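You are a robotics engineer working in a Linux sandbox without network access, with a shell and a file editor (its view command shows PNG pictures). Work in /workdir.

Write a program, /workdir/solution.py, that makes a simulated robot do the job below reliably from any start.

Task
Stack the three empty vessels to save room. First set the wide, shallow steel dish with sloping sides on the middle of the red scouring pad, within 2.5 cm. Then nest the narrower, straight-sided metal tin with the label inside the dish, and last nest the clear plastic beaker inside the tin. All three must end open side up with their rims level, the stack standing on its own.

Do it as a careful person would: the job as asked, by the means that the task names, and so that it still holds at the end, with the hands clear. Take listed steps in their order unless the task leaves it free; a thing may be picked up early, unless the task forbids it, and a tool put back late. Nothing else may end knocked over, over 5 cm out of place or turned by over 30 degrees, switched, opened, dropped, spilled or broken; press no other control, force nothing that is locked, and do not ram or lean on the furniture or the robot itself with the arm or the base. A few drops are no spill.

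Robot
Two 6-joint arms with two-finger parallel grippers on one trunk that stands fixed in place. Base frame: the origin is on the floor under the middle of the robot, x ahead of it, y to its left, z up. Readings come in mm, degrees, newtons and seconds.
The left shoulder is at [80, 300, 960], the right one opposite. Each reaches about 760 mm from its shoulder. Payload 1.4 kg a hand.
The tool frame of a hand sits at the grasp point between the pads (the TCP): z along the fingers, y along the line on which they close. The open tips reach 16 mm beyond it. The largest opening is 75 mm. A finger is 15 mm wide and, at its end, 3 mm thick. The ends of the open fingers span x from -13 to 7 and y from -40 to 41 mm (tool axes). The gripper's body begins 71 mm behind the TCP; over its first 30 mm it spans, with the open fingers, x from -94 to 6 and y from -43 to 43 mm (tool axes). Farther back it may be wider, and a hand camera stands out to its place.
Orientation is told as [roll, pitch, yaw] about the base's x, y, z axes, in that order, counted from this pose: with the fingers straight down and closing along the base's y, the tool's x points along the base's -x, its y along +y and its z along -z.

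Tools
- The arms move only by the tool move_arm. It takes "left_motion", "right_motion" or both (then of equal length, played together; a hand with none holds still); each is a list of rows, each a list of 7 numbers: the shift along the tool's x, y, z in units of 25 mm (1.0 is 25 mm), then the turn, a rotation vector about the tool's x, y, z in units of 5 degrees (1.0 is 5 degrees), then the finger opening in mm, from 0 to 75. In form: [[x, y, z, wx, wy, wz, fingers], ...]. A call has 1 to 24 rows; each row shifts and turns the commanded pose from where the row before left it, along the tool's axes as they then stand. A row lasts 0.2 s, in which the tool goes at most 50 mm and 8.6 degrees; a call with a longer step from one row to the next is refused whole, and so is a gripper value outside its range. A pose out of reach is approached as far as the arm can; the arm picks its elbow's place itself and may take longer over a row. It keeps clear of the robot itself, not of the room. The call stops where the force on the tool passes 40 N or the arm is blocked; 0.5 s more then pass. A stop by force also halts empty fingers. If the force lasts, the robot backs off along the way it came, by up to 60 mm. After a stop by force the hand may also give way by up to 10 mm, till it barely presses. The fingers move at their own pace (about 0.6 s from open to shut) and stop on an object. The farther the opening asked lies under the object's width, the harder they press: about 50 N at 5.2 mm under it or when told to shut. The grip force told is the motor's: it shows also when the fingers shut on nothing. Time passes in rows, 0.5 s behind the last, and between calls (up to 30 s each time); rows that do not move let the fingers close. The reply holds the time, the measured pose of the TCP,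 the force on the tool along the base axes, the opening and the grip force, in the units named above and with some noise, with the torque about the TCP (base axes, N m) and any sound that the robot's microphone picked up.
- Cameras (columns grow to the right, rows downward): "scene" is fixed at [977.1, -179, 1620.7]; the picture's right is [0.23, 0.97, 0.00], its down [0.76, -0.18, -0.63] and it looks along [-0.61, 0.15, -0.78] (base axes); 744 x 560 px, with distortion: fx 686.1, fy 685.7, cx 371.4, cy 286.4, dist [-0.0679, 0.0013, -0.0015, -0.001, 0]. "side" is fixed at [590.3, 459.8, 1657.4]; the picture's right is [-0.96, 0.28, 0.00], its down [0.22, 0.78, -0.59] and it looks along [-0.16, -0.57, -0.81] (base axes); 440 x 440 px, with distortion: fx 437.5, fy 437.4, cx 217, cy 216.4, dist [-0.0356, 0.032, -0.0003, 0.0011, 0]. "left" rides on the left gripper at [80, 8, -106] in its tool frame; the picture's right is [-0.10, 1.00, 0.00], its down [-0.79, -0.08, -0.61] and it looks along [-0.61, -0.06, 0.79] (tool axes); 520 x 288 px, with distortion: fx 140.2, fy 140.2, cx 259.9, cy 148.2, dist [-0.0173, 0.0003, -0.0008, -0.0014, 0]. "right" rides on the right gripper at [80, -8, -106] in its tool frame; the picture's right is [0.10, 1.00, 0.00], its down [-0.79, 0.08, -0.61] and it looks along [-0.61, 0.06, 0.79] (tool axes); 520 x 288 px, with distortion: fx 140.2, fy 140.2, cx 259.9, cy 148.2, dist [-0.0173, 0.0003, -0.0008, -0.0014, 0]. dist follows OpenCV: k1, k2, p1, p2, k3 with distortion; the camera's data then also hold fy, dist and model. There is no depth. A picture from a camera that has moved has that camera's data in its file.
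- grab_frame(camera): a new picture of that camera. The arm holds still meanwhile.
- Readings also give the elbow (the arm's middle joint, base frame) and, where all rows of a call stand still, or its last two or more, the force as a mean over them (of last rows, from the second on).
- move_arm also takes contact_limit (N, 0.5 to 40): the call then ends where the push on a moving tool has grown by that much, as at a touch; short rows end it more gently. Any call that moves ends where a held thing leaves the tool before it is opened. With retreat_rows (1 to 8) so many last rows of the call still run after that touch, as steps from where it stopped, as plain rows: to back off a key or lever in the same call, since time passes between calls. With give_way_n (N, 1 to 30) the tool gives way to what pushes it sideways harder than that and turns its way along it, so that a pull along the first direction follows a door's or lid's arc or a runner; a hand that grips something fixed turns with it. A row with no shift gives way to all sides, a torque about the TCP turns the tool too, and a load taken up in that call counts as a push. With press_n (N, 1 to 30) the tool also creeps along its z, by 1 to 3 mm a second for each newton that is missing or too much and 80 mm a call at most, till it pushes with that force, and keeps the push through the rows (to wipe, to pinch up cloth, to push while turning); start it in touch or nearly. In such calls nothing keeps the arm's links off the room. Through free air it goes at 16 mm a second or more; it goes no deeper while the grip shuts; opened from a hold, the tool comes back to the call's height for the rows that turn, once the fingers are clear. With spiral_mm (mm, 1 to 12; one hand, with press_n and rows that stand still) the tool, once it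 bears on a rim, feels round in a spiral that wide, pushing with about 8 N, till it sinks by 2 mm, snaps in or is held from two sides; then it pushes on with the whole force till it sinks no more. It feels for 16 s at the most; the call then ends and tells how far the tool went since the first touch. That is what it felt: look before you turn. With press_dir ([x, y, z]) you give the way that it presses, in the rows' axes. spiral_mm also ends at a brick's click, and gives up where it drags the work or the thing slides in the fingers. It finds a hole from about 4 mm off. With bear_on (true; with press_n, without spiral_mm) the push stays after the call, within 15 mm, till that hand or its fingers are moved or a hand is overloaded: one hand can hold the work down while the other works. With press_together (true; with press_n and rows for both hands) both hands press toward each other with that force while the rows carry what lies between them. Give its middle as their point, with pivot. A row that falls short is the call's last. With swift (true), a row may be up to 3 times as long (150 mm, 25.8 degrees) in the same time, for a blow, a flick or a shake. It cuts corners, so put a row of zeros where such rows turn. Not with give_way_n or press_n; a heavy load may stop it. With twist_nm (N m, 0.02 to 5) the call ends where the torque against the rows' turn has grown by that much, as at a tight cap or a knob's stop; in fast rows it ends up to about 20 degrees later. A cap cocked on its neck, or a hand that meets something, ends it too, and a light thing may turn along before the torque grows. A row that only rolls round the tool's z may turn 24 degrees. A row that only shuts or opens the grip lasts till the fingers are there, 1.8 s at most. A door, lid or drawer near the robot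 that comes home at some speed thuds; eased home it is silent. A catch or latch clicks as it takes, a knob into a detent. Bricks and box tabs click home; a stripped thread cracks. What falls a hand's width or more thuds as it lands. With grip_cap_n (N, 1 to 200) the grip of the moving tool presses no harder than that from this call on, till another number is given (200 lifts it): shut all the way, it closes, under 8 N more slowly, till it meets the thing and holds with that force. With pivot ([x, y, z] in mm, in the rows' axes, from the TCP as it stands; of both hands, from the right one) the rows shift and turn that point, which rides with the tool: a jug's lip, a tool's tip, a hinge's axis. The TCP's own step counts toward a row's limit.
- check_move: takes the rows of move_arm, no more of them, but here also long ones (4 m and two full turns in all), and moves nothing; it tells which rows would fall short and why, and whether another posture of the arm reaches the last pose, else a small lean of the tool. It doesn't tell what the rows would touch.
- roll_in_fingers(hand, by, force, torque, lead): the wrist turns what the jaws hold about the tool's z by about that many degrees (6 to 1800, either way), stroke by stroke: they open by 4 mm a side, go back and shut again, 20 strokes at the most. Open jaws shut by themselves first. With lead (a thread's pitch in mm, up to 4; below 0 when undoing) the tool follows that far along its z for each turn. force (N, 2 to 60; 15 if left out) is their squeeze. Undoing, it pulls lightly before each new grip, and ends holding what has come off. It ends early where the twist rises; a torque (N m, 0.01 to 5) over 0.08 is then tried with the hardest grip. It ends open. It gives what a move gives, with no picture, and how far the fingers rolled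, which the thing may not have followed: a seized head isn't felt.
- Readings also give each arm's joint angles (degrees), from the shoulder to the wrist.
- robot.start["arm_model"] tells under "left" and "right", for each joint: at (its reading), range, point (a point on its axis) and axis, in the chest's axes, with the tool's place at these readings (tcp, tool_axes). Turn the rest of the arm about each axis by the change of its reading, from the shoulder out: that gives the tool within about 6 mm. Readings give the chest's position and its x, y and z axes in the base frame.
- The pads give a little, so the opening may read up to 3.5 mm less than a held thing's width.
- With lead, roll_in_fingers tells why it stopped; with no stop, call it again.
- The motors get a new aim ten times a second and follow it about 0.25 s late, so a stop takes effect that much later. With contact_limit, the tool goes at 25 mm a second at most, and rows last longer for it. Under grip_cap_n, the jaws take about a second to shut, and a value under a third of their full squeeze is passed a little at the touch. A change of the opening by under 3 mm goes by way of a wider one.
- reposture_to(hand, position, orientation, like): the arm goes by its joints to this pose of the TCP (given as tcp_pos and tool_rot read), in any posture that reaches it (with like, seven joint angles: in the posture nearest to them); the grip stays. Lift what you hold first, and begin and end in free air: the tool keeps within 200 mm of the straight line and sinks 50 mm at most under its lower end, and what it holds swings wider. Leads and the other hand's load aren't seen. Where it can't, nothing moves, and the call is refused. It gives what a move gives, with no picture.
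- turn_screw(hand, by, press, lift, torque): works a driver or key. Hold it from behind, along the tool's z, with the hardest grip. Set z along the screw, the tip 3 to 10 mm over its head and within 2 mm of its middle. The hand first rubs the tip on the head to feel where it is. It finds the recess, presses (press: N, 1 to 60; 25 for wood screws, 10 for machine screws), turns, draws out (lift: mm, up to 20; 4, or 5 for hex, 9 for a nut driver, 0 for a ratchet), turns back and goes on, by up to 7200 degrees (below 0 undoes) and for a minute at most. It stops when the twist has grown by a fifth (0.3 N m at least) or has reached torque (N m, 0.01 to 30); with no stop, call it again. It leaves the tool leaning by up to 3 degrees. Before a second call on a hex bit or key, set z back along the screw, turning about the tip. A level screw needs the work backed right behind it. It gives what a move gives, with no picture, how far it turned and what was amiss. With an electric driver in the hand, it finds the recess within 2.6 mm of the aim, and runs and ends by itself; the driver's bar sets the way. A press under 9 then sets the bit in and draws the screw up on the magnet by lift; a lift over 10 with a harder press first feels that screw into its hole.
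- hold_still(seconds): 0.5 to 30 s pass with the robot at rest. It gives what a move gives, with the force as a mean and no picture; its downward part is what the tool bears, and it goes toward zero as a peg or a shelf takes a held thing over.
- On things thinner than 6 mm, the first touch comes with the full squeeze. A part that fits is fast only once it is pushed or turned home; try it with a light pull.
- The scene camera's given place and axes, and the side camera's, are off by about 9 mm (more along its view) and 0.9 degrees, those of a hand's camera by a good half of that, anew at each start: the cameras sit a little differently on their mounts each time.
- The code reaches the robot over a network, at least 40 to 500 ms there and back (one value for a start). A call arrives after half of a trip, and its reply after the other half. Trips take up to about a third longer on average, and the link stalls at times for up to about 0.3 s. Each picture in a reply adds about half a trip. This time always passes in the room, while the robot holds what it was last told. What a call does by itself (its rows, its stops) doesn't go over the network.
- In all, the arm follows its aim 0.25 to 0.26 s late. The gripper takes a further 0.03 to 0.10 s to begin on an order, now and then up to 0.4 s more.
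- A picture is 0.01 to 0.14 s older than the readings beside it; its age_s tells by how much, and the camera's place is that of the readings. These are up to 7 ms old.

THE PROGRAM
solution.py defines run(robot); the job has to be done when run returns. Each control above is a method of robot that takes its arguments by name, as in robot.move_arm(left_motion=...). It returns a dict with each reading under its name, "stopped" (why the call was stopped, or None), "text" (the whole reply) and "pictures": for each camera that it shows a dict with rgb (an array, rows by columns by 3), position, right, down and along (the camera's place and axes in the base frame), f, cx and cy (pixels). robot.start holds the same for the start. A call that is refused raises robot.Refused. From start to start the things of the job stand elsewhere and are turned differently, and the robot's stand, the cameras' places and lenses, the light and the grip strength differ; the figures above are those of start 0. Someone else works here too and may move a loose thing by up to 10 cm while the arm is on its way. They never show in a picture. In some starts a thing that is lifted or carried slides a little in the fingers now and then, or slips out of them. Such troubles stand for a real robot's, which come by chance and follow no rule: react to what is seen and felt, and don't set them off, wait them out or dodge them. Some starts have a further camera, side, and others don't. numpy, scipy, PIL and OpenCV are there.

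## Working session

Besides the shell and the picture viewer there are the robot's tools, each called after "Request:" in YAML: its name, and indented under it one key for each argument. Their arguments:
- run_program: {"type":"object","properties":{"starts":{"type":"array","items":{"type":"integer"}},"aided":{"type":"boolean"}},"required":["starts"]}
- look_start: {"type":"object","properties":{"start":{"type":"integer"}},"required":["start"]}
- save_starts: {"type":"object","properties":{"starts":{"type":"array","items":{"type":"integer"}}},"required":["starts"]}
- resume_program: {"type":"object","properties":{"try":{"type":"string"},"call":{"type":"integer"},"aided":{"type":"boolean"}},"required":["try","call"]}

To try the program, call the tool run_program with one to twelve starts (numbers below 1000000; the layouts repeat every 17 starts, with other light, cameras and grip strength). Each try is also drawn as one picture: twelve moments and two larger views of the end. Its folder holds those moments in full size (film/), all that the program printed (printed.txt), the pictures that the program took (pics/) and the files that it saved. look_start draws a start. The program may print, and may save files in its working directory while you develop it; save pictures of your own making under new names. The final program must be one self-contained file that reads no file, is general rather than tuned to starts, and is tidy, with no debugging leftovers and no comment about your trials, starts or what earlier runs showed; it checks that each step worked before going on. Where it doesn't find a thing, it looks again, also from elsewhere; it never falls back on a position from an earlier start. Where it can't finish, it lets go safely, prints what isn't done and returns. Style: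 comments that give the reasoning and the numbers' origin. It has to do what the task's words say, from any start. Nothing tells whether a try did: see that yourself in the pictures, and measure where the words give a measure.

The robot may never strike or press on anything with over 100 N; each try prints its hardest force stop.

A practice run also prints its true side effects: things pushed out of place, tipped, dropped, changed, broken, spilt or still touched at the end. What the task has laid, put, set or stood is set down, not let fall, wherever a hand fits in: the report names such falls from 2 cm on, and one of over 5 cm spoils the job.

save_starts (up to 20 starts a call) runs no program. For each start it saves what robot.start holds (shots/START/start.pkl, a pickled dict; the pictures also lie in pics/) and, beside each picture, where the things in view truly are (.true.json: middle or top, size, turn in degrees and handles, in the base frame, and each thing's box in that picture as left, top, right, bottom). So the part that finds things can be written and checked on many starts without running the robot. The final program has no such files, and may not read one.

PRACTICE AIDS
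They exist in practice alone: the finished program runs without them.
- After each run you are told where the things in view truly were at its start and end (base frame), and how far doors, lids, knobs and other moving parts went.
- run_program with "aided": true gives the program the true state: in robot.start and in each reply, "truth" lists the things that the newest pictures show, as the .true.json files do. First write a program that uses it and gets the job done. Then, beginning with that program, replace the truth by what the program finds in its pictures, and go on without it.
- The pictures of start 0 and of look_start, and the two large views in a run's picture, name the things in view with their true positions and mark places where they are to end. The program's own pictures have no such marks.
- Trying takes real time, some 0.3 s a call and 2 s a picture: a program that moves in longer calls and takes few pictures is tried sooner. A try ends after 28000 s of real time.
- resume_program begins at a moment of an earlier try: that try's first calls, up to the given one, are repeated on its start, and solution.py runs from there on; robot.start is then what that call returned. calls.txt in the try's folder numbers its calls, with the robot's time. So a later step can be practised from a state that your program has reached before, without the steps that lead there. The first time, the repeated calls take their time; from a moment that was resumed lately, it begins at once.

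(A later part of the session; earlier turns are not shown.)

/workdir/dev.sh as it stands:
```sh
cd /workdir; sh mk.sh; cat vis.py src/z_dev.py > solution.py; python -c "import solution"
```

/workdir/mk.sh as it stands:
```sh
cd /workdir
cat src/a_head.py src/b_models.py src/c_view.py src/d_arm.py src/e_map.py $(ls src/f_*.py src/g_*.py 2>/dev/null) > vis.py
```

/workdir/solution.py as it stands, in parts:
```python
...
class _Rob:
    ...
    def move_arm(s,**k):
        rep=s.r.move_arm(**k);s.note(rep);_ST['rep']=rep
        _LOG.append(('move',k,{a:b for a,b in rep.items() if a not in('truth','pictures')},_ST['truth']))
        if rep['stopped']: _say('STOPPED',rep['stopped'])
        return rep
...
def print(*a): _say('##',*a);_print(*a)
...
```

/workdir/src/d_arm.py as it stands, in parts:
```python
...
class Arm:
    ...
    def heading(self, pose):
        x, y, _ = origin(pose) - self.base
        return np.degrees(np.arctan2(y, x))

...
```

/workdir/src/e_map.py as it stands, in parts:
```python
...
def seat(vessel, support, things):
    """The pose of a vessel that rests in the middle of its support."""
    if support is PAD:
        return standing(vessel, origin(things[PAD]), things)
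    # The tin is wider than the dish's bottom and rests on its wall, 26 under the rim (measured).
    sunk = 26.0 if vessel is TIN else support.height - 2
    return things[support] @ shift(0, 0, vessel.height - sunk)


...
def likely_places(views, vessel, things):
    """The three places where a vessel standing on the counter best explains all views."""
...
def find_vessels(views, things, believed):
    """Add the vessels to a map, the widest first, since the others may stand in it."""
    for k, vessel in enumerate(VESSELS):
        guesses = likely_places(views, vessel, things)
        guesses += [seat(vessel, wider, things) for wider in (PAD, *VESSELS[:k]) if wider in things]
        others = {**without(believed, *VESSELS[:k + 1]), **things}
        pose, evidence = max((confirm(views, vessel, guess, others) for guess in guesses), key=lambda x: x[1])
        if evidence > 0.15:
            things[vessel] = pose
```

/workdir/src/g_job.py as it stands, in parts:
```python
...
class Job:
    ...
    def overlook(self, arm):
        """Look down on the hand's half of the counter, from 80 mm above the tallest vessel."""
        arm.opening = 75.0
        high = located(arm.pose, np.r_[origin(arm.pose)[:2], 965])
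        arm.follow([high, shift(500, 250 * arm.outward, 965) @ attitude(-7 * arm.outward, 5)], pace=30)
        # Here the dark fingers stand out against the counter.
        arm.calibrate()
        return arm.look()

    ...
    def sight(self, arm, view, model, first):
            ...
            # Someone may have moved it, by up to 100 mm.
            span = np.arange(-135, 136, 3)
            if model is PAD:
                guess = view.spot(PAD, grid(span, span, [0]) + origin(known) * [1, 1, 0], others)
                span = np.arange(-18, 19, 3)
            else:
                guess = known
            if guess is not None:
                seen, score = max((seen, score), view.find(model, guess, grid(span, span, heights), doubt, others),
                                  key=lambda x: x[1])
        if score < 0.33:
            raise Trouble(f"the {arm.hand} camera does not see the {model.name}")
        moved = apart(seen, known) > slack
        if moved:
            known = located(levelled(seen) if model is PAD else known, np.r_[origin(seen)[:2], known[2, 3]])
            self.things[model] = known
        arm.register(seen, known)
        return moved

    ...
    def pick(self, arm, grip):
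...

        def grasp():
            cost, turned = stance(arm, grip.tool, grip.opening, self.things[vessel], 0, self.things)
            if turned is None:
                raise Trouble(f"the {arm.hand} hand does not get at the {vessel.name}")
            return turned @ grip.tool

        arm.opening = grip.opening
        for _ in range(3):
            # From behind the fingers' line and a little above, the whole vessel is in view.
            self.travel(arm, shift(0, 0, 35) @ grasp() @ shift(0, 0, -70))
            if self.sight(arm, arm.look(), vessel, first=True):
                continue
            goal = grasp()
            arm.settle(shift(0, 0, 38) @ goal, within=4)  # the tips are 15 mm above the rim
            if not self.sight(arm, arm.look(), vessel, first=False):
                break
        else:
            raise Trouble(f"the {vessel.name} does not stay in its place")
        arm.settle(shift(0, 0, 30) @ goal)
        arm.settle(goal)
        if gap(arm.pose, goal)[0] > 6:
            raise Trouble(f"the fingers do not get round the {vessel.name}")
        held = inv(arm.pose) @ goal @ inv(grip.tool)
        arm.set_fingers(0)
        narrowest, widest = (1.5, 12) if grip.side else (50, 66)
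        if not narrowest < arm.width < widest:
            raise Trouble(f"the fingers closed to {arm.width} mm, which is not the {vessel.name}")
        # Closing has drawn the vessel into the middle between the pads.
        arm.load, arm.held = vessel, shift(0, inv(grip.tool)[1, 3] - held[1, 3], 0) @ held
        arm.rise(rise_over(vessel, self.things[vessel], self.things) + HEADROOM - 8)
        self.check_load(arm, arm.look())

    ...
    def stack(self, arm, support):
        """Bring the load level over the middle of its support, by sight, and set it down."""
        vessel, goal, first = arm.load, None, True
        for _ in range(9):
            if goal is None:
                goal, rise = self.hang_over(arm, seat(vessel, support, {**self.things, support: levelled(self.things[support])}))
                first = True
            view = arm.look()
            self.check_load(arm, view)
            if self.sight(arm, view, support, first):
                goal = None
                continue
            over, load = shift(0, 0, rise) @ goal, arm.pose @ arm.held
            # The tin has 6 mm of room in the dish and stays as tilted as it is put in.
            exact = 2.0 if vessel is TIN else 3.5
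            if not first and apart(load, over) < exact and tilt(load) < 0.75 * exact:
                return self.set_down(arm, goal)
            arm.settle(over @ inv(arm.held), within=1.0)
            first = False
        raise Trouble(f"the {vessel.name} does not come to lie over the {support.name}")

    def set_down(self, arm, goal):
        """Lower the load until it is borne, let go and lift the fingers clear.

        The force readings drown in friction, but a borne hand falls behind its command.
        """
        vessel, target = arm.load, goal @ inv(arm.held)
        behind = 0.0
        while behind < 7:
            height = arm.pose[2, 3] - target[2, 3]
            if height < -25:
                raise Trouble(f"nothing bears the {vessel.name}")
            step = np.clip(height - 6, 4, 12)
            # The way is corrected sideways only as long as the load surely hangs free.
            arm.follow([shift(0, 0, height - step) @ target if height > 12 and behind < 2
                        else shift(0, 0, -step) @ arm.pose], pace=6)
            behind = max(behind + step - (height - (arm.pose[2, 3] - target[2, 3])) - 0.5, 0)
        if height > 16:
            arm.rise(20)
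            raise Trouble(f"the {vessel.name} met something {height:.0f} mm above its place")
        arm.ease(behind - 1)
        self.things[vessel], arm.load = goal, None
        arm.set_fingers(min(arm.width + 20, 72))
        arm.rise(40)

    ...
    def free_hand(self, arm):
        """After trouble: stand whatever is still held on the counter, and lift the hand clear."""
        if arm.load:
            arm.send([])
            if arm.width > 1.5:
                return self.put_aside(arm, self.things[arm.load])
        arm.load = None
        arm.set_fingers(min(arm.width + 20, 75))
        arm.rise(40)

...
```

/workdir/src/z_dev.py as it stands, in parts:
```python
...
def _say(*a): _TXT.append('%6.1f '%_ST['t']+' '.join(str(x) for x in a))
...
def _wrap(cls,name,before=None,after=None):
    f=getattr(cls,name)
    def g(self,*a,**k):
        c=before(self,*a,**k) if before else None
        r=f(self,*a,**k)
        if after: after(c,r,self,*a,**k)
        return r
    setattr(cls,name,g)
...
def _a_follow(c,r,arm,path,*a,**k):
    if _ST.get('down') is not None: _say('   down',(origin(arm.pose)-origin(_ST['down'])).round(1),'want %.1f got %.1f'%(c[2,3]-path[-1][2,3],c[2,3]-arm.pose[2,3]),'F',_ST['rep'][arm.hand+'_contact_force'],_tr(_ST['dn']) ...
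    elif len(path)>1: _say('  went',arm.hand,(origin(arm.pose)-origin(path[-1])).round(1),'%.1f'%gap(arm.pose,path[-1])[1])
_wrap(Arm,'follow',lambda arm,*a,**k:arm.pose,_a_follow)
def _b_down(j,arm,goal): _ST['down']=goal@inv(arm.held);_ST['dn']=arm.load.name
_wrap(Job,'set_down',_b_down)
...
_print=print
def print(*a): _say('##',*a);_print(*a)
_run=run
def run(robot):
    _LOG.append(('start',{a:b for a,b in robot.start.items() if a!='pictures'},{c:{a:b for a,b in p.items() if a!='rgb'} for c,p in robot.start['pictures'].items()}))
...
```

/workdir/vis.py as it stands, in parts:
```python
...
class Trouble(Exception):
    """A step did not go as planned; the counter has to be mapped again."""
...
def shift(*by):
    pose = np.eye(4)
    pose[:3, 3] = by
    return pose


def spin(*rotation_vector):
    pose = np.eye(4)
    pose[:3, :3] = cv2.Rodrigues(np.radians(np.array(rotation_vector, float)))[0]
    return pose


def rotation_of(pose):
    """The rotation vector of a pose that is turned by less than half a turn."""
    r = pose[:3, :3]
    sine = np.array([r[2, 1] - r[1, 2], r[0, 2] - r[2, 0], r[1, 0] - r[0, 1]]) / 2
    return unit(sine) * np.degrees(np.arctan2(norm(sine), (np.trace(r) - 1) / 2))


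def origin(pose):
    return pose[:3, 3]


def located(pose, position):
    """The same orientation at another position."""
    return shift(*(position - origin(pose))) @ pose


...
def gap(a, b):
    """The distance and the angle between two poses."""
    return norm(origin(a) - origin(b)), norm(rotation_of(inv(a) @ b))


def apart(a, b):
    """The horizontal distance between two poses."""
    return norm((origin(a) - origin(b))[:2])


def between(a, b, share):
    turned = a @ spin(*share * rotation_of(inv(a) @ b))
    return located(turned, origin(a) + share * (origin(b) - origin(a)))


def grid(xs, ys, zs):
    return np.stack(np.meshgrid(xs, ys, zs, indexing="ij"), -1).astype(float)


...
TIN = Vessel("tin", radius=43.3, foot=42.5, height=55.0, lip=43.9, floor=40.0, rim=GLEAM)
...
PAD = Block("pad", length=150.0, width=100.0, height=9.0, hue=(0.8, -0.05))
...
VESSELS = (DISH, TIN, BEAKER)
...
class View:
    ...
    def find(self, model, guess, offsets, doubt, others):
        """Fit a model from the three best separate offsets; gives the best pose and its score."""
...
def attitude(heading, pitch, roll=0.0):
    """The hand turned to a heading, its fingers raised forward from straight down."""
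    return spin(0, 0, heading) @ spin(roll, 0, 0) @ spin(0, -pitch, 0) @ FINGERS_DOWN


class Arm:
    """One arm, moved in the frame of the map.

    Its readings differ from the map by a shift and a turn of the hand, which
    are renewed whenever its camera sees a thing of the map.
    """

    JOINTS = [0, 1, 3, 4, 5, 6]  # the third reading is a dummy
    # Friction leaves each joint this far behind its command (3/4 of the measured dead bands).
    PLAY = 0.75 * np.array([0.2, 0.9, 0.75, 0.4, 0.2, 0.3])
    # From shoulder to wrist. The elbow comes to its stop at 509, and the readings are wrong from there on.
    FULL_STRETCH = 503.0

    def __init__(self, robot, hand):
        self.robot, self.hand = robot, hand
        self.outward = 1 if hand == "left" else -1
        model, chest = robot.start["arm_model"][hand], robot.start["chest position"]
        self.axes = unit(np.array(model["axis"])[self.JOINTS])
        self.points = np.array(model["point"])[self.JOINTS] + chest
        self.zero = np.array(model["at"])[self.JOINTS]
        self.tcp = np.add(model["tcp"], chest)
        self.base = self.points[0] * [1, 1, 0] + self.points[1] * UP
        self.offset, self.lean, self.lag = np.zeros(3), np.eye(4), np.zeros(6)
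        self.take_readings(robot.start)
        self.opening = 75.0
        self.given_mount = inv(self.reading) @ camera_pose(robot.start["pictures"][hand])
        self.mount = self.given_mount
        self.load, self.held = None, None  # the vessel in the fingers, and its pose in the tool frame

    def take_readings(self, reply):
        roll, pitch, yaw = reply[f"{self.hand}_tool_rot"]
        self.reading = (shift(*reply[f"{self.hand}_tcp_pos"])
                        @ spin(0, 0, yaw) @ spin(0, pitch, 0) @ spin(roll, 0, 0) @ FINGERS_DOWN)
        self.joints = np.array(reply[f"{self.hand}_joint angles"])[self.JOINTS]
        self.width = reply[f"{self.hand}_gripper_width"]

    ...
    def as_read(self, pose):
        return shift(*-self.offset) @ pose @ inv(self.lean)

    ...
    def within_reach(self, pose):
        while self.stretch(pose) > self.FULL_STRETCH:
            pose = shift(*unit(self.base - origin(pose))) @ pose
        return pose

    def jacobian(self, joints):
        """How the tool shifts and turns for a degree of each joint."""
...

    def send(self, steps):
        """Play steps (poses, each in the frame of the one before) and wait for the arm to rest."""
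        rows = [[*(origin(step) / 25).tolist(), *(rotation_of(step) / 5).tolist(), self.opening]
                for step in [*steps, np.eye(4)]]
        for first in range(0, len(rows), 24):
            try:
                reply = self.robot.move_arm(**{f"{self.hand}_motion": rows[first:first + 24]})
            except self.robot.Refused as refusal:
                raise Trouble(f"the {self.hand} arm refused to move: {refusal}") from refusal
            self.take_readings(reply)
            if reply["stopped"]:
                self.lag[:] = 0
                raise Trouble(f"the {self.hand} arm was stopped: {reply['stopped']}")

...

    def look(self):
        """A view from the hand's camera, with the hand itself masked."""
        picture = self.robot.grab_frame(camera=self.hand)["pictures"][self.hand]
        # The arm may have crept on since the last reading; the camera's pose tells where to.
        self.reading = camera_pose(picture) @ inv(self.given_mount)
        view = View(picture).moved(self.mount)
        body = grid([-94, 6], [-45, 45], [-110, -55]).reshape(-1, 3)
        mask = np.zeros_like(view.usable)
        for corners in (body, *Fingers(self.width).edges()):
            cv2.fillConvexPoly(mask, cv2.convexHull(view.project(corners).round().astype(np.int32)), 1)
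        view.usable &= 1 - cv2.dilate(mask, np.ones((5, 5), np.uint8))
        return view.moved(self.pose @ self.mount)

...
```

```bash
cd /workdir && python - <<'EOF'
s=open('src/d_arm.py').read()
s=s.replace('''    # Friction leaves each joint this far behind its command (3/4 of the measured dead bands).
    PLAY = 0.75 * np.array([0.2, 0.9, 0.75, 0.4, 0.2, 0.3])
''','''    # Friction leaves a turning joint this far behind its command (measured).
    PLAY = np.array([0.17, 0.8, 0.5, 0.35, 0.2, 0.25])
''')
s=s.replace('''        self.offset, self.lean, self.lag = np.zeros(3), np.eye(4), np.zeros(6)
        self.take_readings(robot.start)
''','''        self.offset, self.lean = np.zeros(3), np.eye(4)
        self.take_readings(robot.start)
        self.command = self.reading  # where the rows sent so far add up to
        self.sag = np.zeros(6)  # how far each joint stays off its command, friction aside
''')
a=s.index("    def send(");b=s.index("    def look(")
s=s[:a]+'''    def turns(self, start, goal, joints):
        """The turns of the joints from one pose to another close by."""
        return np.linalg.solve(self.jacobian(joints), np.r_[origin(goal) - origin(start), rotation_of(goal @ inv(start))])

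    def leading(self, pose, joints, lead):
        """The command that lies ahead of a pose by these turns of the joints."""
        way = self.jacobian(joints) @ lead
        return located(spin(*way[3:]) @ pose, origin(pose) + way[:3])

    def send(self, commands):
        """Command poses, one a row, and wait for the arm to come to rest."""
        rows = []
        for command in [*commands, commands[-1]]:
            step, self.command = inv(self.command) @ command, command
            rows.append([*(origin(step) / 25).tolist(), *(rotation_of(step) / 5).tolist(), self.opening])
        for first in range(0, len(rows), 24):
            try:
                reply = self.robot.move_arm(**{f"{self.hand}_motion": rows[first:first + 24]})
            except self.robot.Refused as refusal:
                reply = {"stopped": str(refusal)}
            else:
                self.take_readings(reply)
            if reply["stopped"]:
                self.command = self.reading
                raise Trouble(f"the {self.hand} arm was stopped: {reply['stopped']}")

    def follow(self, path, pace=20.0):
        """Go through poses in straight lines, by about `pace` and 4 degrees a row.

        Each joint's command leads by its play, in the way that the joint turns;
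        otherwise the hand would stay 20 mm behind after every reversal.
        """
        corners = [self.reading] + [self.as_read(self.within_reach(pose)) for pose in path]
        times = np.cumsum([0] + [max(way / pace, angle / 4, 1e-6) for way, angle in map(gap, corners, corners[1:])])
        # Start and stop are eased over three rows; after a jerk the joints stick anywhere in their play.
        speeds = np.convolve(np.ones(int(times[-1]) + 1), np.ones(EASE))
        before, joints, moving = self.reading, self.joints, np.zeros(6)
        lead, commands = self.turns(self.reading, self.command, joints), []
        for time in np.cumsum(speeds) / speeds.sum() * times[-1]:
            leg, share = divmod(min(np.interp(time, times, np.arange(len(times))), len(path) - 1e-9), 1)
            pose = between(corners[int(leg)], corners[int(leg) + 1], share)
            turn = self.turns(before, pose, joints)
            # A turn of a quarter of the play takes all of it up; less is not worth waking the joint for.
            lead += (self.sag + np.sign(turn) * self.PLAY - lead) * np.minimum(WAKE * np.abs(turn) / self.PLAY, 1)
            before, joints, moving = pose, joints + turn, np.clip(moving + turn / self.PLAY, -1, 1)
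            commands.append(self.leading(pose, joints, lead))
        self.send(commands)
        lag = self.turns(self.reading, self.command, self.joints)
        self.sag += LEARN * (np.abs(moving) == 1) * (lag - moving * self.PLAY - self.sag)

    def settle(self, goal, within=1.5):
        """Go to a pose nearby, and make up for what the soft joints leave of the way."""
        goal = self.within_reach(goal)
        for _ in range(4):
            way, angle = gap(self.pose, goal)
            if way < within and angle < within / 2:
                break
            self.follow([goal], pace=10)

    def rise(self, height):
        self.follow([shift(0, 0, height) @ self.pose], pace=10)

    def relax(self):
        """Take back what the command lies beyond a thing that the hand bears on; the hand stays."""
        relaxed = self.leading(self.reading, self.joints, self.sag)
        self.send([between(self.command, relaxed, share) for share in (0.25, 0.5, 0.75, 1)])

    def set_fingers(self, opening):
        self.opening = float(opening)
        self.send([self.command] * 2)

'''+s[b:]
s=s.replace("class Arm:","EASE, WAKE, LEARN = 3, 4, 0.6\nclass Arm:")
open('src/d_arm.py','w').write(s)
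EOF
sh mk.sh
cat > exp4.py <<'EOF'
def run(robot):
    global EASE,WAKE,LEARN
    import pickle
    arm=Arm(robot,'right');out=[]
    arm.follow([shift(400,-300,965)@attitude(0,10)],pace=30)
    for base in (shift(600,-100,960)@attitude(20,50),shift(500,-300,960)@attitude(0,40)):
        arm.follow([base],pace=30)
        for EASE,WAKE,LEARN in ((1,4,.6),(3,4,.6),(6,4,.6),(4,10,.6)):
            rng=np.random.default_rng(1);E=[]
            for k in range(8):
                g=shift(*rng.normal(0,[5,5,8]))@base@spin(*rng.normal(0,1.2,3));e=[]
                for it in range(3):
                    q0=arm.joints;w=arm.turns(arm.pose,g,q0);l0=arm.turns(arm.reading,arm.command,q0)
                    arm.follow([g],pace=10);d=origin(arm.pose)-origin(g)
                    e.append([norm(d[:2]),abs(d[2]),gap(arm.pose,g)[1]])
                    out.append((EASE,it,w,arm.joints-q0,l0,arm.turns(arm.reading,arm.command,arm.joints),arm.sag.copy()))
                E.append(e)
            print(EASE,WAKE,LEARN,np.sqrt(np.mean(np.square(E),0)).round(1).tolist())
    pickle.dump(out,open('out.pkl','wb'))
EOF
cat vis.py exp4.py > solution.py
```

```text
(no output)
```

Request:
run_program:
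  starts: [3]

```text
start 3: the program ran to its end; ended at 311 s after 195 calls; force stops 0; side effects: none; picture: runs/007_start3/film.png
truly, at the start (base frame, mm): weighing dish middle [529.0, -94.0, 820.0], turned -177.0 degrees; scouring pad middle [616.0, 60.0, 805.0], turned 12.0 degrees; scrap tin middle [584.0, -332.0, 828.0], turned -6.0 degrees; degreaser beaker middle [546.0, 177.0, 843.0], turned -29.0 degrees; nail brush middle [575.0, 338.0, 817.0], turned -90.0 degrees; jaws drawer middle [652.0, 285.0, 687.0], slid to 0.0 (shut 0.0, open 420.0); green start button middle [736.0, -335.0, 850.0], slid to -0.0 (shut 0.0, open 4.0); black stop button middle [736.0, -385.0, 850.0], slid to -0.0 (shut 0.0, open 4.0); blue count clear button middle [736.0, -435.0, 850.0], slid to -0.0 (shut 0.0, open 4.0); cell light switch middle [732.0, -506.0, 852.0], turned to 90.0 degrees (shut 0.0, open 90.0); console emergency stop middle [719.0, -550.0, 935.0], slid to 0.0 (shut 0.0, open 8.0); collets drawer middle [652.0, 285.0, 557.0], slid to 0.0 (shut 0.0, open 420.0); main switch middle [732.0, -581.0, 852.0], turned to 90.0 degrees (shut 0.0, open 90.0)
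truly, at the end (base frame, mm): weighing dish middle [529.0, -94.0, 820.0], turned -177.0 degrees; scouring pad middle [616.0, 60.0, 805.0], turned 12.0 degrees; scrap tin middle [584.0, -332.0, 828.0], turned -6.0 degrees; degreaser beaker middle [546.0, 177.0, 843.0], turned -29.0 degrees; nail brush middle [575.0, 338.0, 817.0], turned -90.0 degrees; green start button middle [736.0, -335.0, 850.0], slid to -0.0 (shut 0.0, open 4.0); black stop button middle [736.0, -385.0, 850.0], slid to -0.0 (shut 0.0, open 4.0); blue count clear button middle [736.0, -435.0, 850.0], slid to -0.0 (shut 0.0, open 4.0); jaws drawer middle [652.0, 285.0, 687.0], slid to 0.0 (shut 0.0, open 420.0); cell light switch middle [732.0, -506.0, 852.0], turned to 90.0 degrees (shut 0.0, open 90.0); console emergency stop middle [719.0, -550.0, 935.0], slid to 0.0 (shut 0.0, open 8.0); main switch middle [732.0, -581.0, 852.0], turned to 90.0 degrees (shut 0.0, open 90.0); collets drawer middle [652.0, 285.0, 557.0], slid to 0.0 (shut 0.0, open 420.0)
truly, parts that move: jaws drawer slides from 0 (shut) to 420 (open) mm: 0 at the start, 0 to 0 on the way, 0 at the end; green start button slides from 0 (shut) to 4 (open) mm: -0 at the start, -0 to -0 on the way, -0 at the end; black stop button slides from 0 (shut) to 4 (open) mm: -0 at the start, -0 to -0 on the way, -0 at the end; blue count clear button slides from 0 (shut) to 4 (open) mm: -0 at the start, -0 to -0 on the way, -0 at the end; cell light switch turns from 0 (shut) to 90 (open) degrees: 90 at the start, 90 to 90 on the way, 90 at the end; console emergency stop slides from 0 (shut) to 8 (open) mm: 0 at the start, 0 to 0 on the way, 0 at the end; collets drawer slides from 0 (shut) to 420 (open) mm: 0 at the start, 0 to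 0 on the way, 0 at the end; main switch turns from 0 (shut) to 90 (open) degrees: 90 at the start, 90 to 90 on the way, 90 at the end
1 4 0.6 [[1.6, 1.8, 0.5], [0.9, 1.6, 0.4], [1.0, 2.0, 0.2]]
3 4 0.6 [[1.4, 1.5, 0.5], [0.9, 1.1, 0.3], [1.0, 0.8, 0.3]]
6 4 0.6 [[1.2, 1.5, 0.5], [1.0, 1.4, 0.2], [1.3, 2.0, 0.4]]
4 10 0.6 [[1.0, 0.8, 0.4], [1.2, 1.3, 0.3], [1.0, 1.5, 0.4]]
1 4 0.6 [[0.6, 2.1, 0.2], [0.6, 1.2, 0.3], [0.7, 1.3, 0.2]]
3 4 0.6 [[0.8, 1.7, 0.3], [0.6, 1.0, 0.2], [0.9, 1.3, 0.2]]
6 4 0.6 [[1.2, 1.7, 0.3], [1.0, 1.0, 0.3], [0.9, 1.3, 0.3]]
4 10 0.6 [[0.9, 1.8, 0.3], [0.8, 2.1, 0.3], [1.1, 1.0, 0.3]]
```

```bash
cd /workdir && python - <<'EOF'
s=open('src/d_arm.py').read()
s=s.replace("EASE, WAKE, LEARN = 3, 4, 0.6\n","").replace("np.ones(EASE)","np.ones(3)").replace("WAKE * np","4 * np").replace("LEARN *","0.6 *")
s=s.replace('''    def settle(self, goal, within=1.5):''','''    def settle(self, goal, within=2.0):''').replace("for _ in range(4):\n            way, angle","for _ in range(3):\n            way, angle").replace("angle < within / 2","angle < within / 3")
s=s.replace('''    def relax(self):''','''    def press(self, depth):
        """Lower the command, whether or not the hand can follow; 2 mm that it cannot make about 1 N."""
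        self.send([shift(0, 0, -depth * share) @ self.command for share in (0.5, 1)])

    def relax(self):''')
open('src/d_arm.py','w').write(s)
s=open('src/e_map.py').read()
s=s.replace('''    # The tin is wider than the dish's bottom and rests on its wall, 26 under the rim (measured).
    sunk = 26.0 if vessel is TIN else support.height - 2
''','''    # The tin is wider than the dish's bottom and rests on its wall, 25 under the rim; bottoms are 4 thick.
    sunk = 25.0 if vessel is TIN else support.height - 4
''')
s=s.replace('''        guesses = likely_places(views, vessel, things)
        guesses += [seat(vessel, wider, things) for wider in (PAD, *VESSELS[:k]) if wider in things]
''','''        wider = [other for other in VESSELS[:k] if other in things]
        guesses = [guess for guess in (*likely_places(views, vessel, things), seat(vessel, PAD, things))
                   if all(apart(guess, things[other]) > 50 for other in wider)]
        guesses += [seat(vessel, other, things) for other in wider]
''')
open('src/e_map.py','w').write(s)
s=open('src/g_job.py').read()
s=s.replace('''        high = located(arm.pose, np.r_[origin(arm.pose)[:2], 965])
''','''        high = shift(*origin(arm.pose)[:2], 965) @ attitude(arm.heading(arm.pose), 20)
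''')
s=s.replace('''                seen, score = max((seen, score), view.find(model, guess, grid(span, span, heights), doubt, others),
                                  key=lambda x: x[1])
''','''                elsewhere, better = view.find(model, guess, grid(span, span, heights), doubt, others)
                if better > score + 0.08:
                    seen, score = elsewhere, better
''')
s=s.replace('''        arm.settle(shift(0, 0, 30) @ goal)
        arm.settle(goal)
''','''        arm.settle(shift(0, 0, 30) @ goal)
        arm.follow([goal], pace=8)
        arm.settle(goal, within=3)
''')
s=s.replace("arm.settle(over @ inv(arm.held), within=1.0)","arm.settle(over @ inv(arm.held))")
a=s.index("        behind = 0.0\n");b=s.index("        self.things[vessel], arm.load = goal, None")
s=s[:a]+'''        height, behind = arm.pose[2, 3] - target[2, 3], 0.0
        while behind < 5:
            if height < -25:
                raise Trouble(f"nothing bears the {vessel.name}")
            # The way is corrected sideways only as long as the load surely hangs free.
            if height > 12 and behind < 2:
                step = min(height - 6, 15)
                arm.follow([shift(0, 0, height - step) @ target], pace=6)
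            else:
                step = 3
                arm.press(step)
            sunk = height - (arm.pose[2, 3] - target[2, 3])
            # Sticking joints alone leave up to a fifth of a step.
            height, behind = height - sunk, max(behind + 0.8 * step - sunk, 0)
        if height > 16:
            arm.rise(20)
            raise Trouble(f"the {vessel.name} met something {height:.0f} mm above its place")
        arm.relax()
'''+s[b:]
s=s.replace("            arm.send([])\n","            arm.set_fingers(0)\n")
open('src/g_job.py','w').write(s)
s=open('src/z_dev.py').read()
s=s.replace("def _b_down(","_wrap(Arm,'press',lambda arm,*a,**k:arm.pose,lambda c,r,arm,d:_a_follow(c,r,arm,[shift(0,0,-d)@c]))\ndef _b_down(")
s=s.replace("'want %.1f got %.1f'%(c[2,3]-path[-1][2,3],c[2,3]-arm.pose[2,3]),'F',_ST['rep'][arm.hand+'_contact_force'],","'want %.1f got %.1f'%(c[2,3]-path[-1][2,3],c[2,3]-arm.pose[2,3]),")
s=s.replace("def print(*a): _say('##',*a);_print(*a)","def print(*a):\n    _say('##',*a)\n    if 'hand puts' not in a[0]: _print(*a)")
open('src/z_dev.py','w').write(s)
EOF
sh dev.sh
```

```text
(no output)
```

Request:
run_program:
  starts: [1,2,5,6,12,16]
  aided: true

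```text
start 1: the program ran to its end; ended at 282 s after 101 calls; force stops 0; side effects: none; picture: runs/008_start1/film.png
truly, at the start (base frame, mm): weighing dish middle [543.0, -193.0, 820.0], turned 171.0 degrees; scouring pad middle [682.0, -31.0, 805.0], turned 149.0 degrees; scrap tin middle [655.0, -461.0, 828.0], turned -10.0 degrees; degreaser beaker middle [537.0, 63.0, 843.0], turned 148.0 degrees; nail brush middle [625.0, 228.0, 817.0], turned -90.0 degrees; jaws drawer middle [702.0, 235.0, 687.0], slid to 0.0 (shut 0.0, open 420.0); green start button middle [786.0, -385.0, 850.0], slid to -0.0 (shut 0.0, open 4.0); black stop button middle [786.0, -435.0, 850.0], slid to -0.0 (shut 0.0, open 4.0); blue count clear button middle [786.0, -485.0, 850.0], slid to -0.0 (shut 0.0, open 4.0)
truly, at the end (base frame, mm): weighing dish middle [692.0, -27.0, 829.0], turned 147.0 degrees; scouring pad middle [682.0, -31.0, 804.0], turned 149.0 degrees; scrap tin middle [693.0, -27.0, 853.0], turned 3.0 degrees; degreaser beaker middle [601.0, 100.0, 843.0], turned 150.0 degrees; nail brush middle [625.0, 228.0, 817.0], turned -90.0 degrees
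truly, parts that move: jaws drawer slides from 0 (shut) to 420 (open) mm: 0 at the start, 0 to 0 on the way, 0 at the end; green start button slides from 0 (shut) to 4 (open) mm: -0 at the start, -0 to -0 on the way, -0 at the end; black stop button slides from 0 (shut) to 4 (open) mm: -0 at the start, -0 to -0 on the way, -0 at the end; blue count clear button slides from 0 (shut) to 4 (open) mm: -0 at the start, -0 to -0 on the way, -0 at the end; collets drawer slides from 0 (shut) to 420 (open) mm: 0 at the start, 0 to 0 on the way, 0 at the end; cell light switch turns from 0 (shut) to 90 (open) degrees: 90 at the start, 90 to 90 on the way, 90 at the end; console emergency stop slides from 0 (shut) to 8 (open) mm: 0 at the start, 0 to 0 on the way, 0 at the end; narrow cupboard door turns from 0 (shut) to 100 (open) degrees: 0 at the start, 0 to 0 on the way, 0 at the end
Trouble: the beaker does not stay in its place.
Trouble: no hand can move the beaker to its place.
Trouble: no hand can move the beaker to its place.
Trouble: no hand can move the beaker to its place.
Trouble: no hand can move the beaker to its place.
Trouble: no hand can move the beaker to its place.
Trouble: no hand can move the beaker to its place.
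Trouble: no hand can move the beaker to its place.
Trouble: no hand can move the beaker to its place.
Trouble: no hand can move the beaker to its place.
Not done: gave up.

start 2: the program ran to its end; ended at 253 s after 122 calls; force stops 0; side effects: none; picture: runs/008_start2/film.png
truly, at the start (base frame, mm): weighing dish middle [522.0, -25.0, 820.0], turned -122.0 degrees; scouring pad middle [505.0, 179.0, 805.0], turned 82.0 degrees; scrap tin middle [649.0, -228.0, 828.0], turned 80.0 degrees; degreaser beaker middle [556.0, 330.0, 843.0], turned -178.0 degrees; nail brush middle [575.0, 440.0, 817.0], turned -90.0 degrees; jaws drawer middle [652.0, 185.0, 687.0], slid to 0.0 (shut 0.0, open 420.0); green start button middle [736.0, -435.0, 850.0], slid to -0.0 (shut 0.0, open 4.0); black stop button middle [736.0, -485.0, 850.0], slid to -0.0 (shut 0.0, open 4.0); blue count clear button middle [736.0, -535.0, 850.0], slid to -0.0 (shut 0.0, open 4.0); collets drawer middle [652.0, 185.0, 557.0], slid to 0.0 (shut 0.0, open 420.0)
truly, at the end (base frame, mm): weighing dish middle [515.0, 179.0, 829.0], turned -98.0 degrees; scouring pad middle [506.0, 179.0, 804.0], turned 82.0 degrees; scrap tin middle [514.0, 178.0, 853.0], turned 141.0 degrees; degreaser beaker middle [523.0, 173.0, 872.0], turned 165.0 degrees; nail brush middle [575.0, 440.0, 817.0], turned -90.0 degrees
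truly, parts that move: jaws drawer slides from 0 (shut) to 420 (open) mm: 0 at the start, 0 to 0 on the way, 0 at the end; green start button slides from 0 (shut) to 4 (open) mm: -0 at the start, -0 to -0 on the way, -0 at the end; black stop button slides from 0 (shut) to 4 (open) mm: -0 at the start, -0 to -0 on the way, -0 at the end; blue count clear button slides from 0 (shut) to 4 (open) mm: -0 at the start, -0 to -0 on the way, -0 at the end; collets drawer slides from 0 (shut) to 420 (open) mm: 0 at the start, 0 to 0 on the way, 0 at the end; cell light switch turns from 0 (shut) to 90 (open) degrees: 90 at the start, 90 to 90 on the way, 90 at the end; console emergency stop slides from 0 (shut) to 8 (open) mm: 0 at the start, 0 to 0 on the way, 0 at the end
Trouble: the fingers closed to 0.0 mm, which is not the beaker.
The three vessels are stacked on the pad.

start 5: the program ran to its end; ended at 585 s after 255 calls; force stops 0; side effects: none; picture: runs/008_start5/film.png
truly, at the start (base frame, mm): weighing dish middle [602.0, -21.0, 820.0], turned -80.0 degrees; scouring pad middle [589.0, 195.0, 805.0], turned 96.0 degrees; scrap tin middle [553.0, -205.0, 828.0], turned -150.0 degrees; degreaser beaker middle [710.0, 464.0, 843.0], turned 142.0 degrees; nail brush middle [625.0, 490.0, 817.0], turned -90.0 degrees; jaws drawer middle [702.0, 235.0, 687.0], slid to 0.0 (shut 0.0, open 420.0); green start button middle [786.0, -385.0, 850.0], slid to -0.0 (shut 0.0, open 4.0); black stop button middle [786.0, -435.0, 850.0], slid to -0.0 (shut 0.0, open 4.0); blue count clear button middle [786.0, -485.0, 850.0], slid to -0.0 (shut 0.0, open 4.0)
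truly, at the end (base frame, mm): weighing dish middle [604.0, 195.0, 829.0], turned -79.0 degrees; scouring pad middle [593.0, 195.0, 804.0], turned 96.0 degrees; scrap tin middle [603.0, 195.0, 853.0], turned -117.0 degrees; degreaser beaker middle [709.0, 410.0, 843.0], turned 132.0 degrees; nail brush middle [625.0, 490.0, 817.0], turned -90.0 degrees; jaws drawer middle [702.0, 235.0, 687.0], slid to 0.0 (shut 0.0, open 420.0); eighty-hole perforated plate middle [924.0, 6.0, 876.0], turned -89.0 degrees
truly, parts that move: jaws drawer slides from 0 (shut) to 420 (open) mm: 0 at the start, 0 to 0 on the way, 0 at the end; green start button slides from 0 (shut) to 4 (open) mm: -0 at the start, -0 to -0 on the way, -0 at the end; black stop button slides from 0 (shut) to 4 (open) mm: -0 at the start, -0 to -0 on the way, -0 at the end; blue count clear button slides from 0 (shut) to 4 (open) mm: -0 at the start, -0 to -0 on the way, -0 at the end; cell light switch turns from 0 (shut) to 90 (open) degrees: 90 at the start, 90 to 90 on the way, 90 at the end; console emergency stop slides from 0 (shut) to 8 (open) mm: 0 at the start, 0 to 0 on the way, 0 at the end; collets drawer slides from 0 (shut) to 420 (open) mm: 0 at the start, 0 to 0 on the way, 0 at the end; narrow cupboard door turns from 0 (shut) to 100 (open) degrees: 0 at the start, 0 to 0 on the way, 0 at the end
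Trouble: the left hand does not get at the tin.
Trouble: the fingers closed to 0.0 mm, which is not the beaker.
Trouble: the fingers closed to 0.0 mm, which is not the beaker.
Trouble: the fingers closed to 0.0 mm, which is not the beaker.
Trouble: the left hand does not get the beaker to its place.
Trouble: the left hand does not get at the beaker.
Not done: gave up.

start 6: the program ran to its end; ended at 632 s after 268 calls; force stops 0; side effects: none; picture: runs/008_start6/film.png
truly, at the start (base frame, mm): weighing dish middle [648.0, -365.0, 820.0], turned 55.0 degrees; scouring pad middle [632.0, -132.0, 805.0], turned 108.0 degrees; scrap tin middle [500.0, -505.0, 828.0], turned 164.0 degrees; degreaser beaker middle [501.0, -11.0, 843.0], turned 111.0 degrees; nail brush middle [575.0, 129.0, 817.0], turned -90.0 degrees; jaws drawer middle [652.0, 185.0, 687.0], slid to 0.0 (shut 0.0, open 420.0); green start button middle [736.0, -435.0, 850.0], slid to -0.0 (shut 0.0, open 4.0); black stop button middle [736.0, -485.0, 850.0], slid to -0.0 (shut 0.0, open 4.0); blue count clear button middle [736.0, -535.0, 850.0], slid to -0.0 (shut 0.0, open 4.0); collets drawer middle [652.0, 185.0, 557.0], slid to 0.0 (shut 0.0, open 420.0)
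truly, at the end (base frame, mm): weighing dish middle [654.0, -124.0, 829.0], turned 88.0 degrees; scouring pad middle [637.0, -131.0, 804.0], turned 108.0 degrees; scrap tin middle [656.0, -124.0, 853.0], turned 170.0 degrees; degreaser beaker middle [508.0, -14.0, 843.0], turned 110.0 degrees; nail brush middle [575.0, 129.0, 817.0], turned -90.0 degrees; jaws drawer middle [652.0, 185.0, 687.0], slid to 0.0 (shut 0.0, open 420.0); eighty-hole perforated plate middle [874.0, -44.0, 876.0], turned -89.0 degrees
truly, parts that move: jaws drawer slides from 0 (shut) to 420 (open) mm: 0 at the start, 0 to 0 on the way, 0 at the end; green start button slides from 0 (shut) to 4 (open) mm: -0 at the start, -0 to -0 on the way, -0 at the end; black stop button slides from 0 (shut) to 4 (open) mm: -0 at the start, -0 to -0 on the way, -0 at the end; blue count clear button slides from 0 (shut) to 4 (open) mm: -0 at the start, -0 to -0 on the way, -0 at the end; collets drawer slides from 0 (shut) to 420 (open) mm: 0 at the start, 0 to 0 on the way, 0 at the end; cell light switch turns from 0 (shut) to 90 (open) degrees: 90 at the start, 90 to 90 on the way, 90 at the end; console emergency stop slides from 0 (shut) to 8 (open) mm: 0 at the start, 0 to 0 on the way, 0 at the end; main switch turns from 0 (shut) to 90 (open) degrees: 90 at the start, 90 to 90 on the way, 90 at the end
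Trouble: the right hand does not get at the beaker.
Trouble: the right hand does not get at the beaker.
Trouble: the fingers closed to 0.0 mm, which is not the beaker.
Trouble: the fingers closed to 0.0 mm, which is not the beaker.
Trouble: the right camera does not see the tin.
Trouble: the right hand does not get at the beaker.
Not done: gave up.

start 12: the program ran to its end; ended at 429 s after 197 calls; force stops 0; side effects: none; picture: runs/008_start12/film.png
truly, at the start (base frame, mm): weighing dish middle [615.0, -294.0, 820.0], turned -159.0 degrees; scouring pad middle [603.0, -88.0, 805.0], turned -180.0 degrees; scrap tin middle [705.0, -438.0, 828.0], turned 177.0 degrees; degreaser beaker middle [698.0, 92.0, 843.0], turned -74.0 degrees; nail brush middle [625.0, 215.0, 817.0], turned -90.0 degrees; jaws drawer middle [702.0, 185.0, 687.0], slid to 0.0 (shut 0.0, open 420.0); green start button middle [786.0, -435.0, 850.0], slid to -0.0 (shut 0.0, open 4.0); black stop button middle [786.0, -485.0, 850.0], slid to -0.0 (shut 0.0, open 4.0)
truly, at the end (base frame, mm): weighing dish middle [613.0, -83.0, 829.0], turned -143.0 degrees; scouring pad middle [604.0, -88.0, 804.0], turned -180.0 degrees; scrap tin middle [613.0, -83.0, 853.0], turned -139.0 degrees; degreaser beaker middle [698.0, 92.0, 843.0], turned -74.0 degrees; nail brush middle [625.0, 215.0, 817.0], turned -90.0 degrees; jaws drawer middle [702.0, 185.0, 687.0], slid to 0.0 (shut 0.0, open 420.0); collets drawer middle [702.0, 185.0, 557.0], slid to 0.0 (shut 0.0, open 420.0); eighty-hole perforated plate middle [924.0, -44.0, 876.0], turned -89.0 degrees
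truly, parts that move: jaws drawer slides from 0 (shut) to 420 (open) mm: 0 at the start, 0 to 0 on the way, 0 at the end; green start button slides from 0 (shut) to 4 (open) mm: -0 at the start, -0 to -0 on the way, -0 at the end; black stop button slides from 0 (shut) to 4 (open) mm: -0 at the start, -0 to -0 on the way, -0 at the end; blue count clear button slides from 0 (shut) to 4 (open) mm: -0 at the start, -0 to -0 on the way, -0 at the end; cell light switch turns from 0 (shut) to 90 (open) degrees: 90 at the start, 90 to 90 on the way, 90 at the end; console emergency stop slides from 0 (shut) to 8 (open) mm: 0 at the start, 0 to 0 on the way, 0 at the end; main switch turns from 0 (shut) to 90 (open) degrees: 90 at the start, 90 to 90 on the way, 90 at the end; narrow cupboard door turns from 0 (shut) to 100 (open) degrees: 0 at the start, 0 to 0 on the way, 0 at the end
Trouble: the beaker does not stay in its place.
Trouble: the left hand does not get at the beaker.
Trouble: the fingers closed to 0.0 mm, which is not the beaker.
Trouble: the left hand does not get at the beaker.
Trouble: the fingers closed to 0.0 mm, which is not the beaker.
Trouble: the left camera does not see the beaker.
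Trouble: the left camera does not see the beaker.
Trouble: the left camera does not see the beaker.
Trouble: the left camera does not see the beaker.
Trouble: the fingers closed to 0.0 mm, which is not the beaker.
Not done: gave up.

start 16: the program ran to its end; ended at 586 s after 261 calls; force stops 0; side effects: none; picture: runs/008_start16/film.png
truly, at the start (base frame, mm): weighing dish middle [564.0, 63.0, 820.0], turned 52.0 degrees; scouring pad middle [563.0, 248.0, 805.0], turned 177.0 degrees; scrap tin middle [672.0, -100.0, 828.0], turned 55.0 degrees; degreaser beaker middle [568.0, 386.0, 843.0], turned -31.0 degrees; nail brush middle [625.0, 494.0, 817.0], turned -90.0 degrees; jaws drawer middle [702.0, 235.0, 687.0], slid to 0.0 (shut 0.0, open 420.0); green start button middle [786.0, -385.0, 850.0], slid to -0.0 (shut 0.0, open 4.0); black stop button middle [786.0, -435.0, 850.0], slid to -0.0 (shut 0.0, open 4.0); blue count clear button middle [786.0, -485.0, 850.0], slid to -0.0 (shut 0.0, open 4.0)
truly, at the end (base frame, mm): weighing dish middle [575.0, 248.0, 829.0], turned 74.0 degrees; scouring pad middle [568.0, 248.0, 804.0], turned 176.0 degrees; scrap tin middle [575.0, 249.0, 853.0], turned 80.0 degrees; degreaser beaker middle [583.0, 250.0, 872.0], turned -37.0 degrees; nail brush middle [625.0, 494.0, 817.0], turned -90.0 degrees
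truly, parts that move: jaws drawer slides from 0 (shut) to 420 (open) mm: 0 at the start, 0 to 0 on the way, 0 at the end; green start button slides from 0 (shut) to 4 (open) mm: -0 at the start, -0 to -0 on the way, -0 at the end; black stop button slides from 0 (shut) to 4 (open) mm: -0 at the start, -0 to -0 on the way, -0 at the end; blue count clear button slides from 0 (shut) to 4 (open) mm: -0 at the start, -0 to -0 on the way, -0 at the end; collets drawer slides from 0 (shut) to 420 (open) mm: 0 at the start, 0 to 0 on the way, 0 at the end; cell light switch turns from 0 (shut) to 90 (open) degrees: 90 at the start, 90 to 90 on the way, 90 at the end; console emergency stop slides from 0 (shut) to 8 (open) mm: 0 at the start, 0 to 0 on the way, 0 at the end
Trouble: the fingers closed to 0.0 mm, which is not the beaker.
Trouble: the left hand does not get at the beaker.
The three vessels are stacked on the pad.
```

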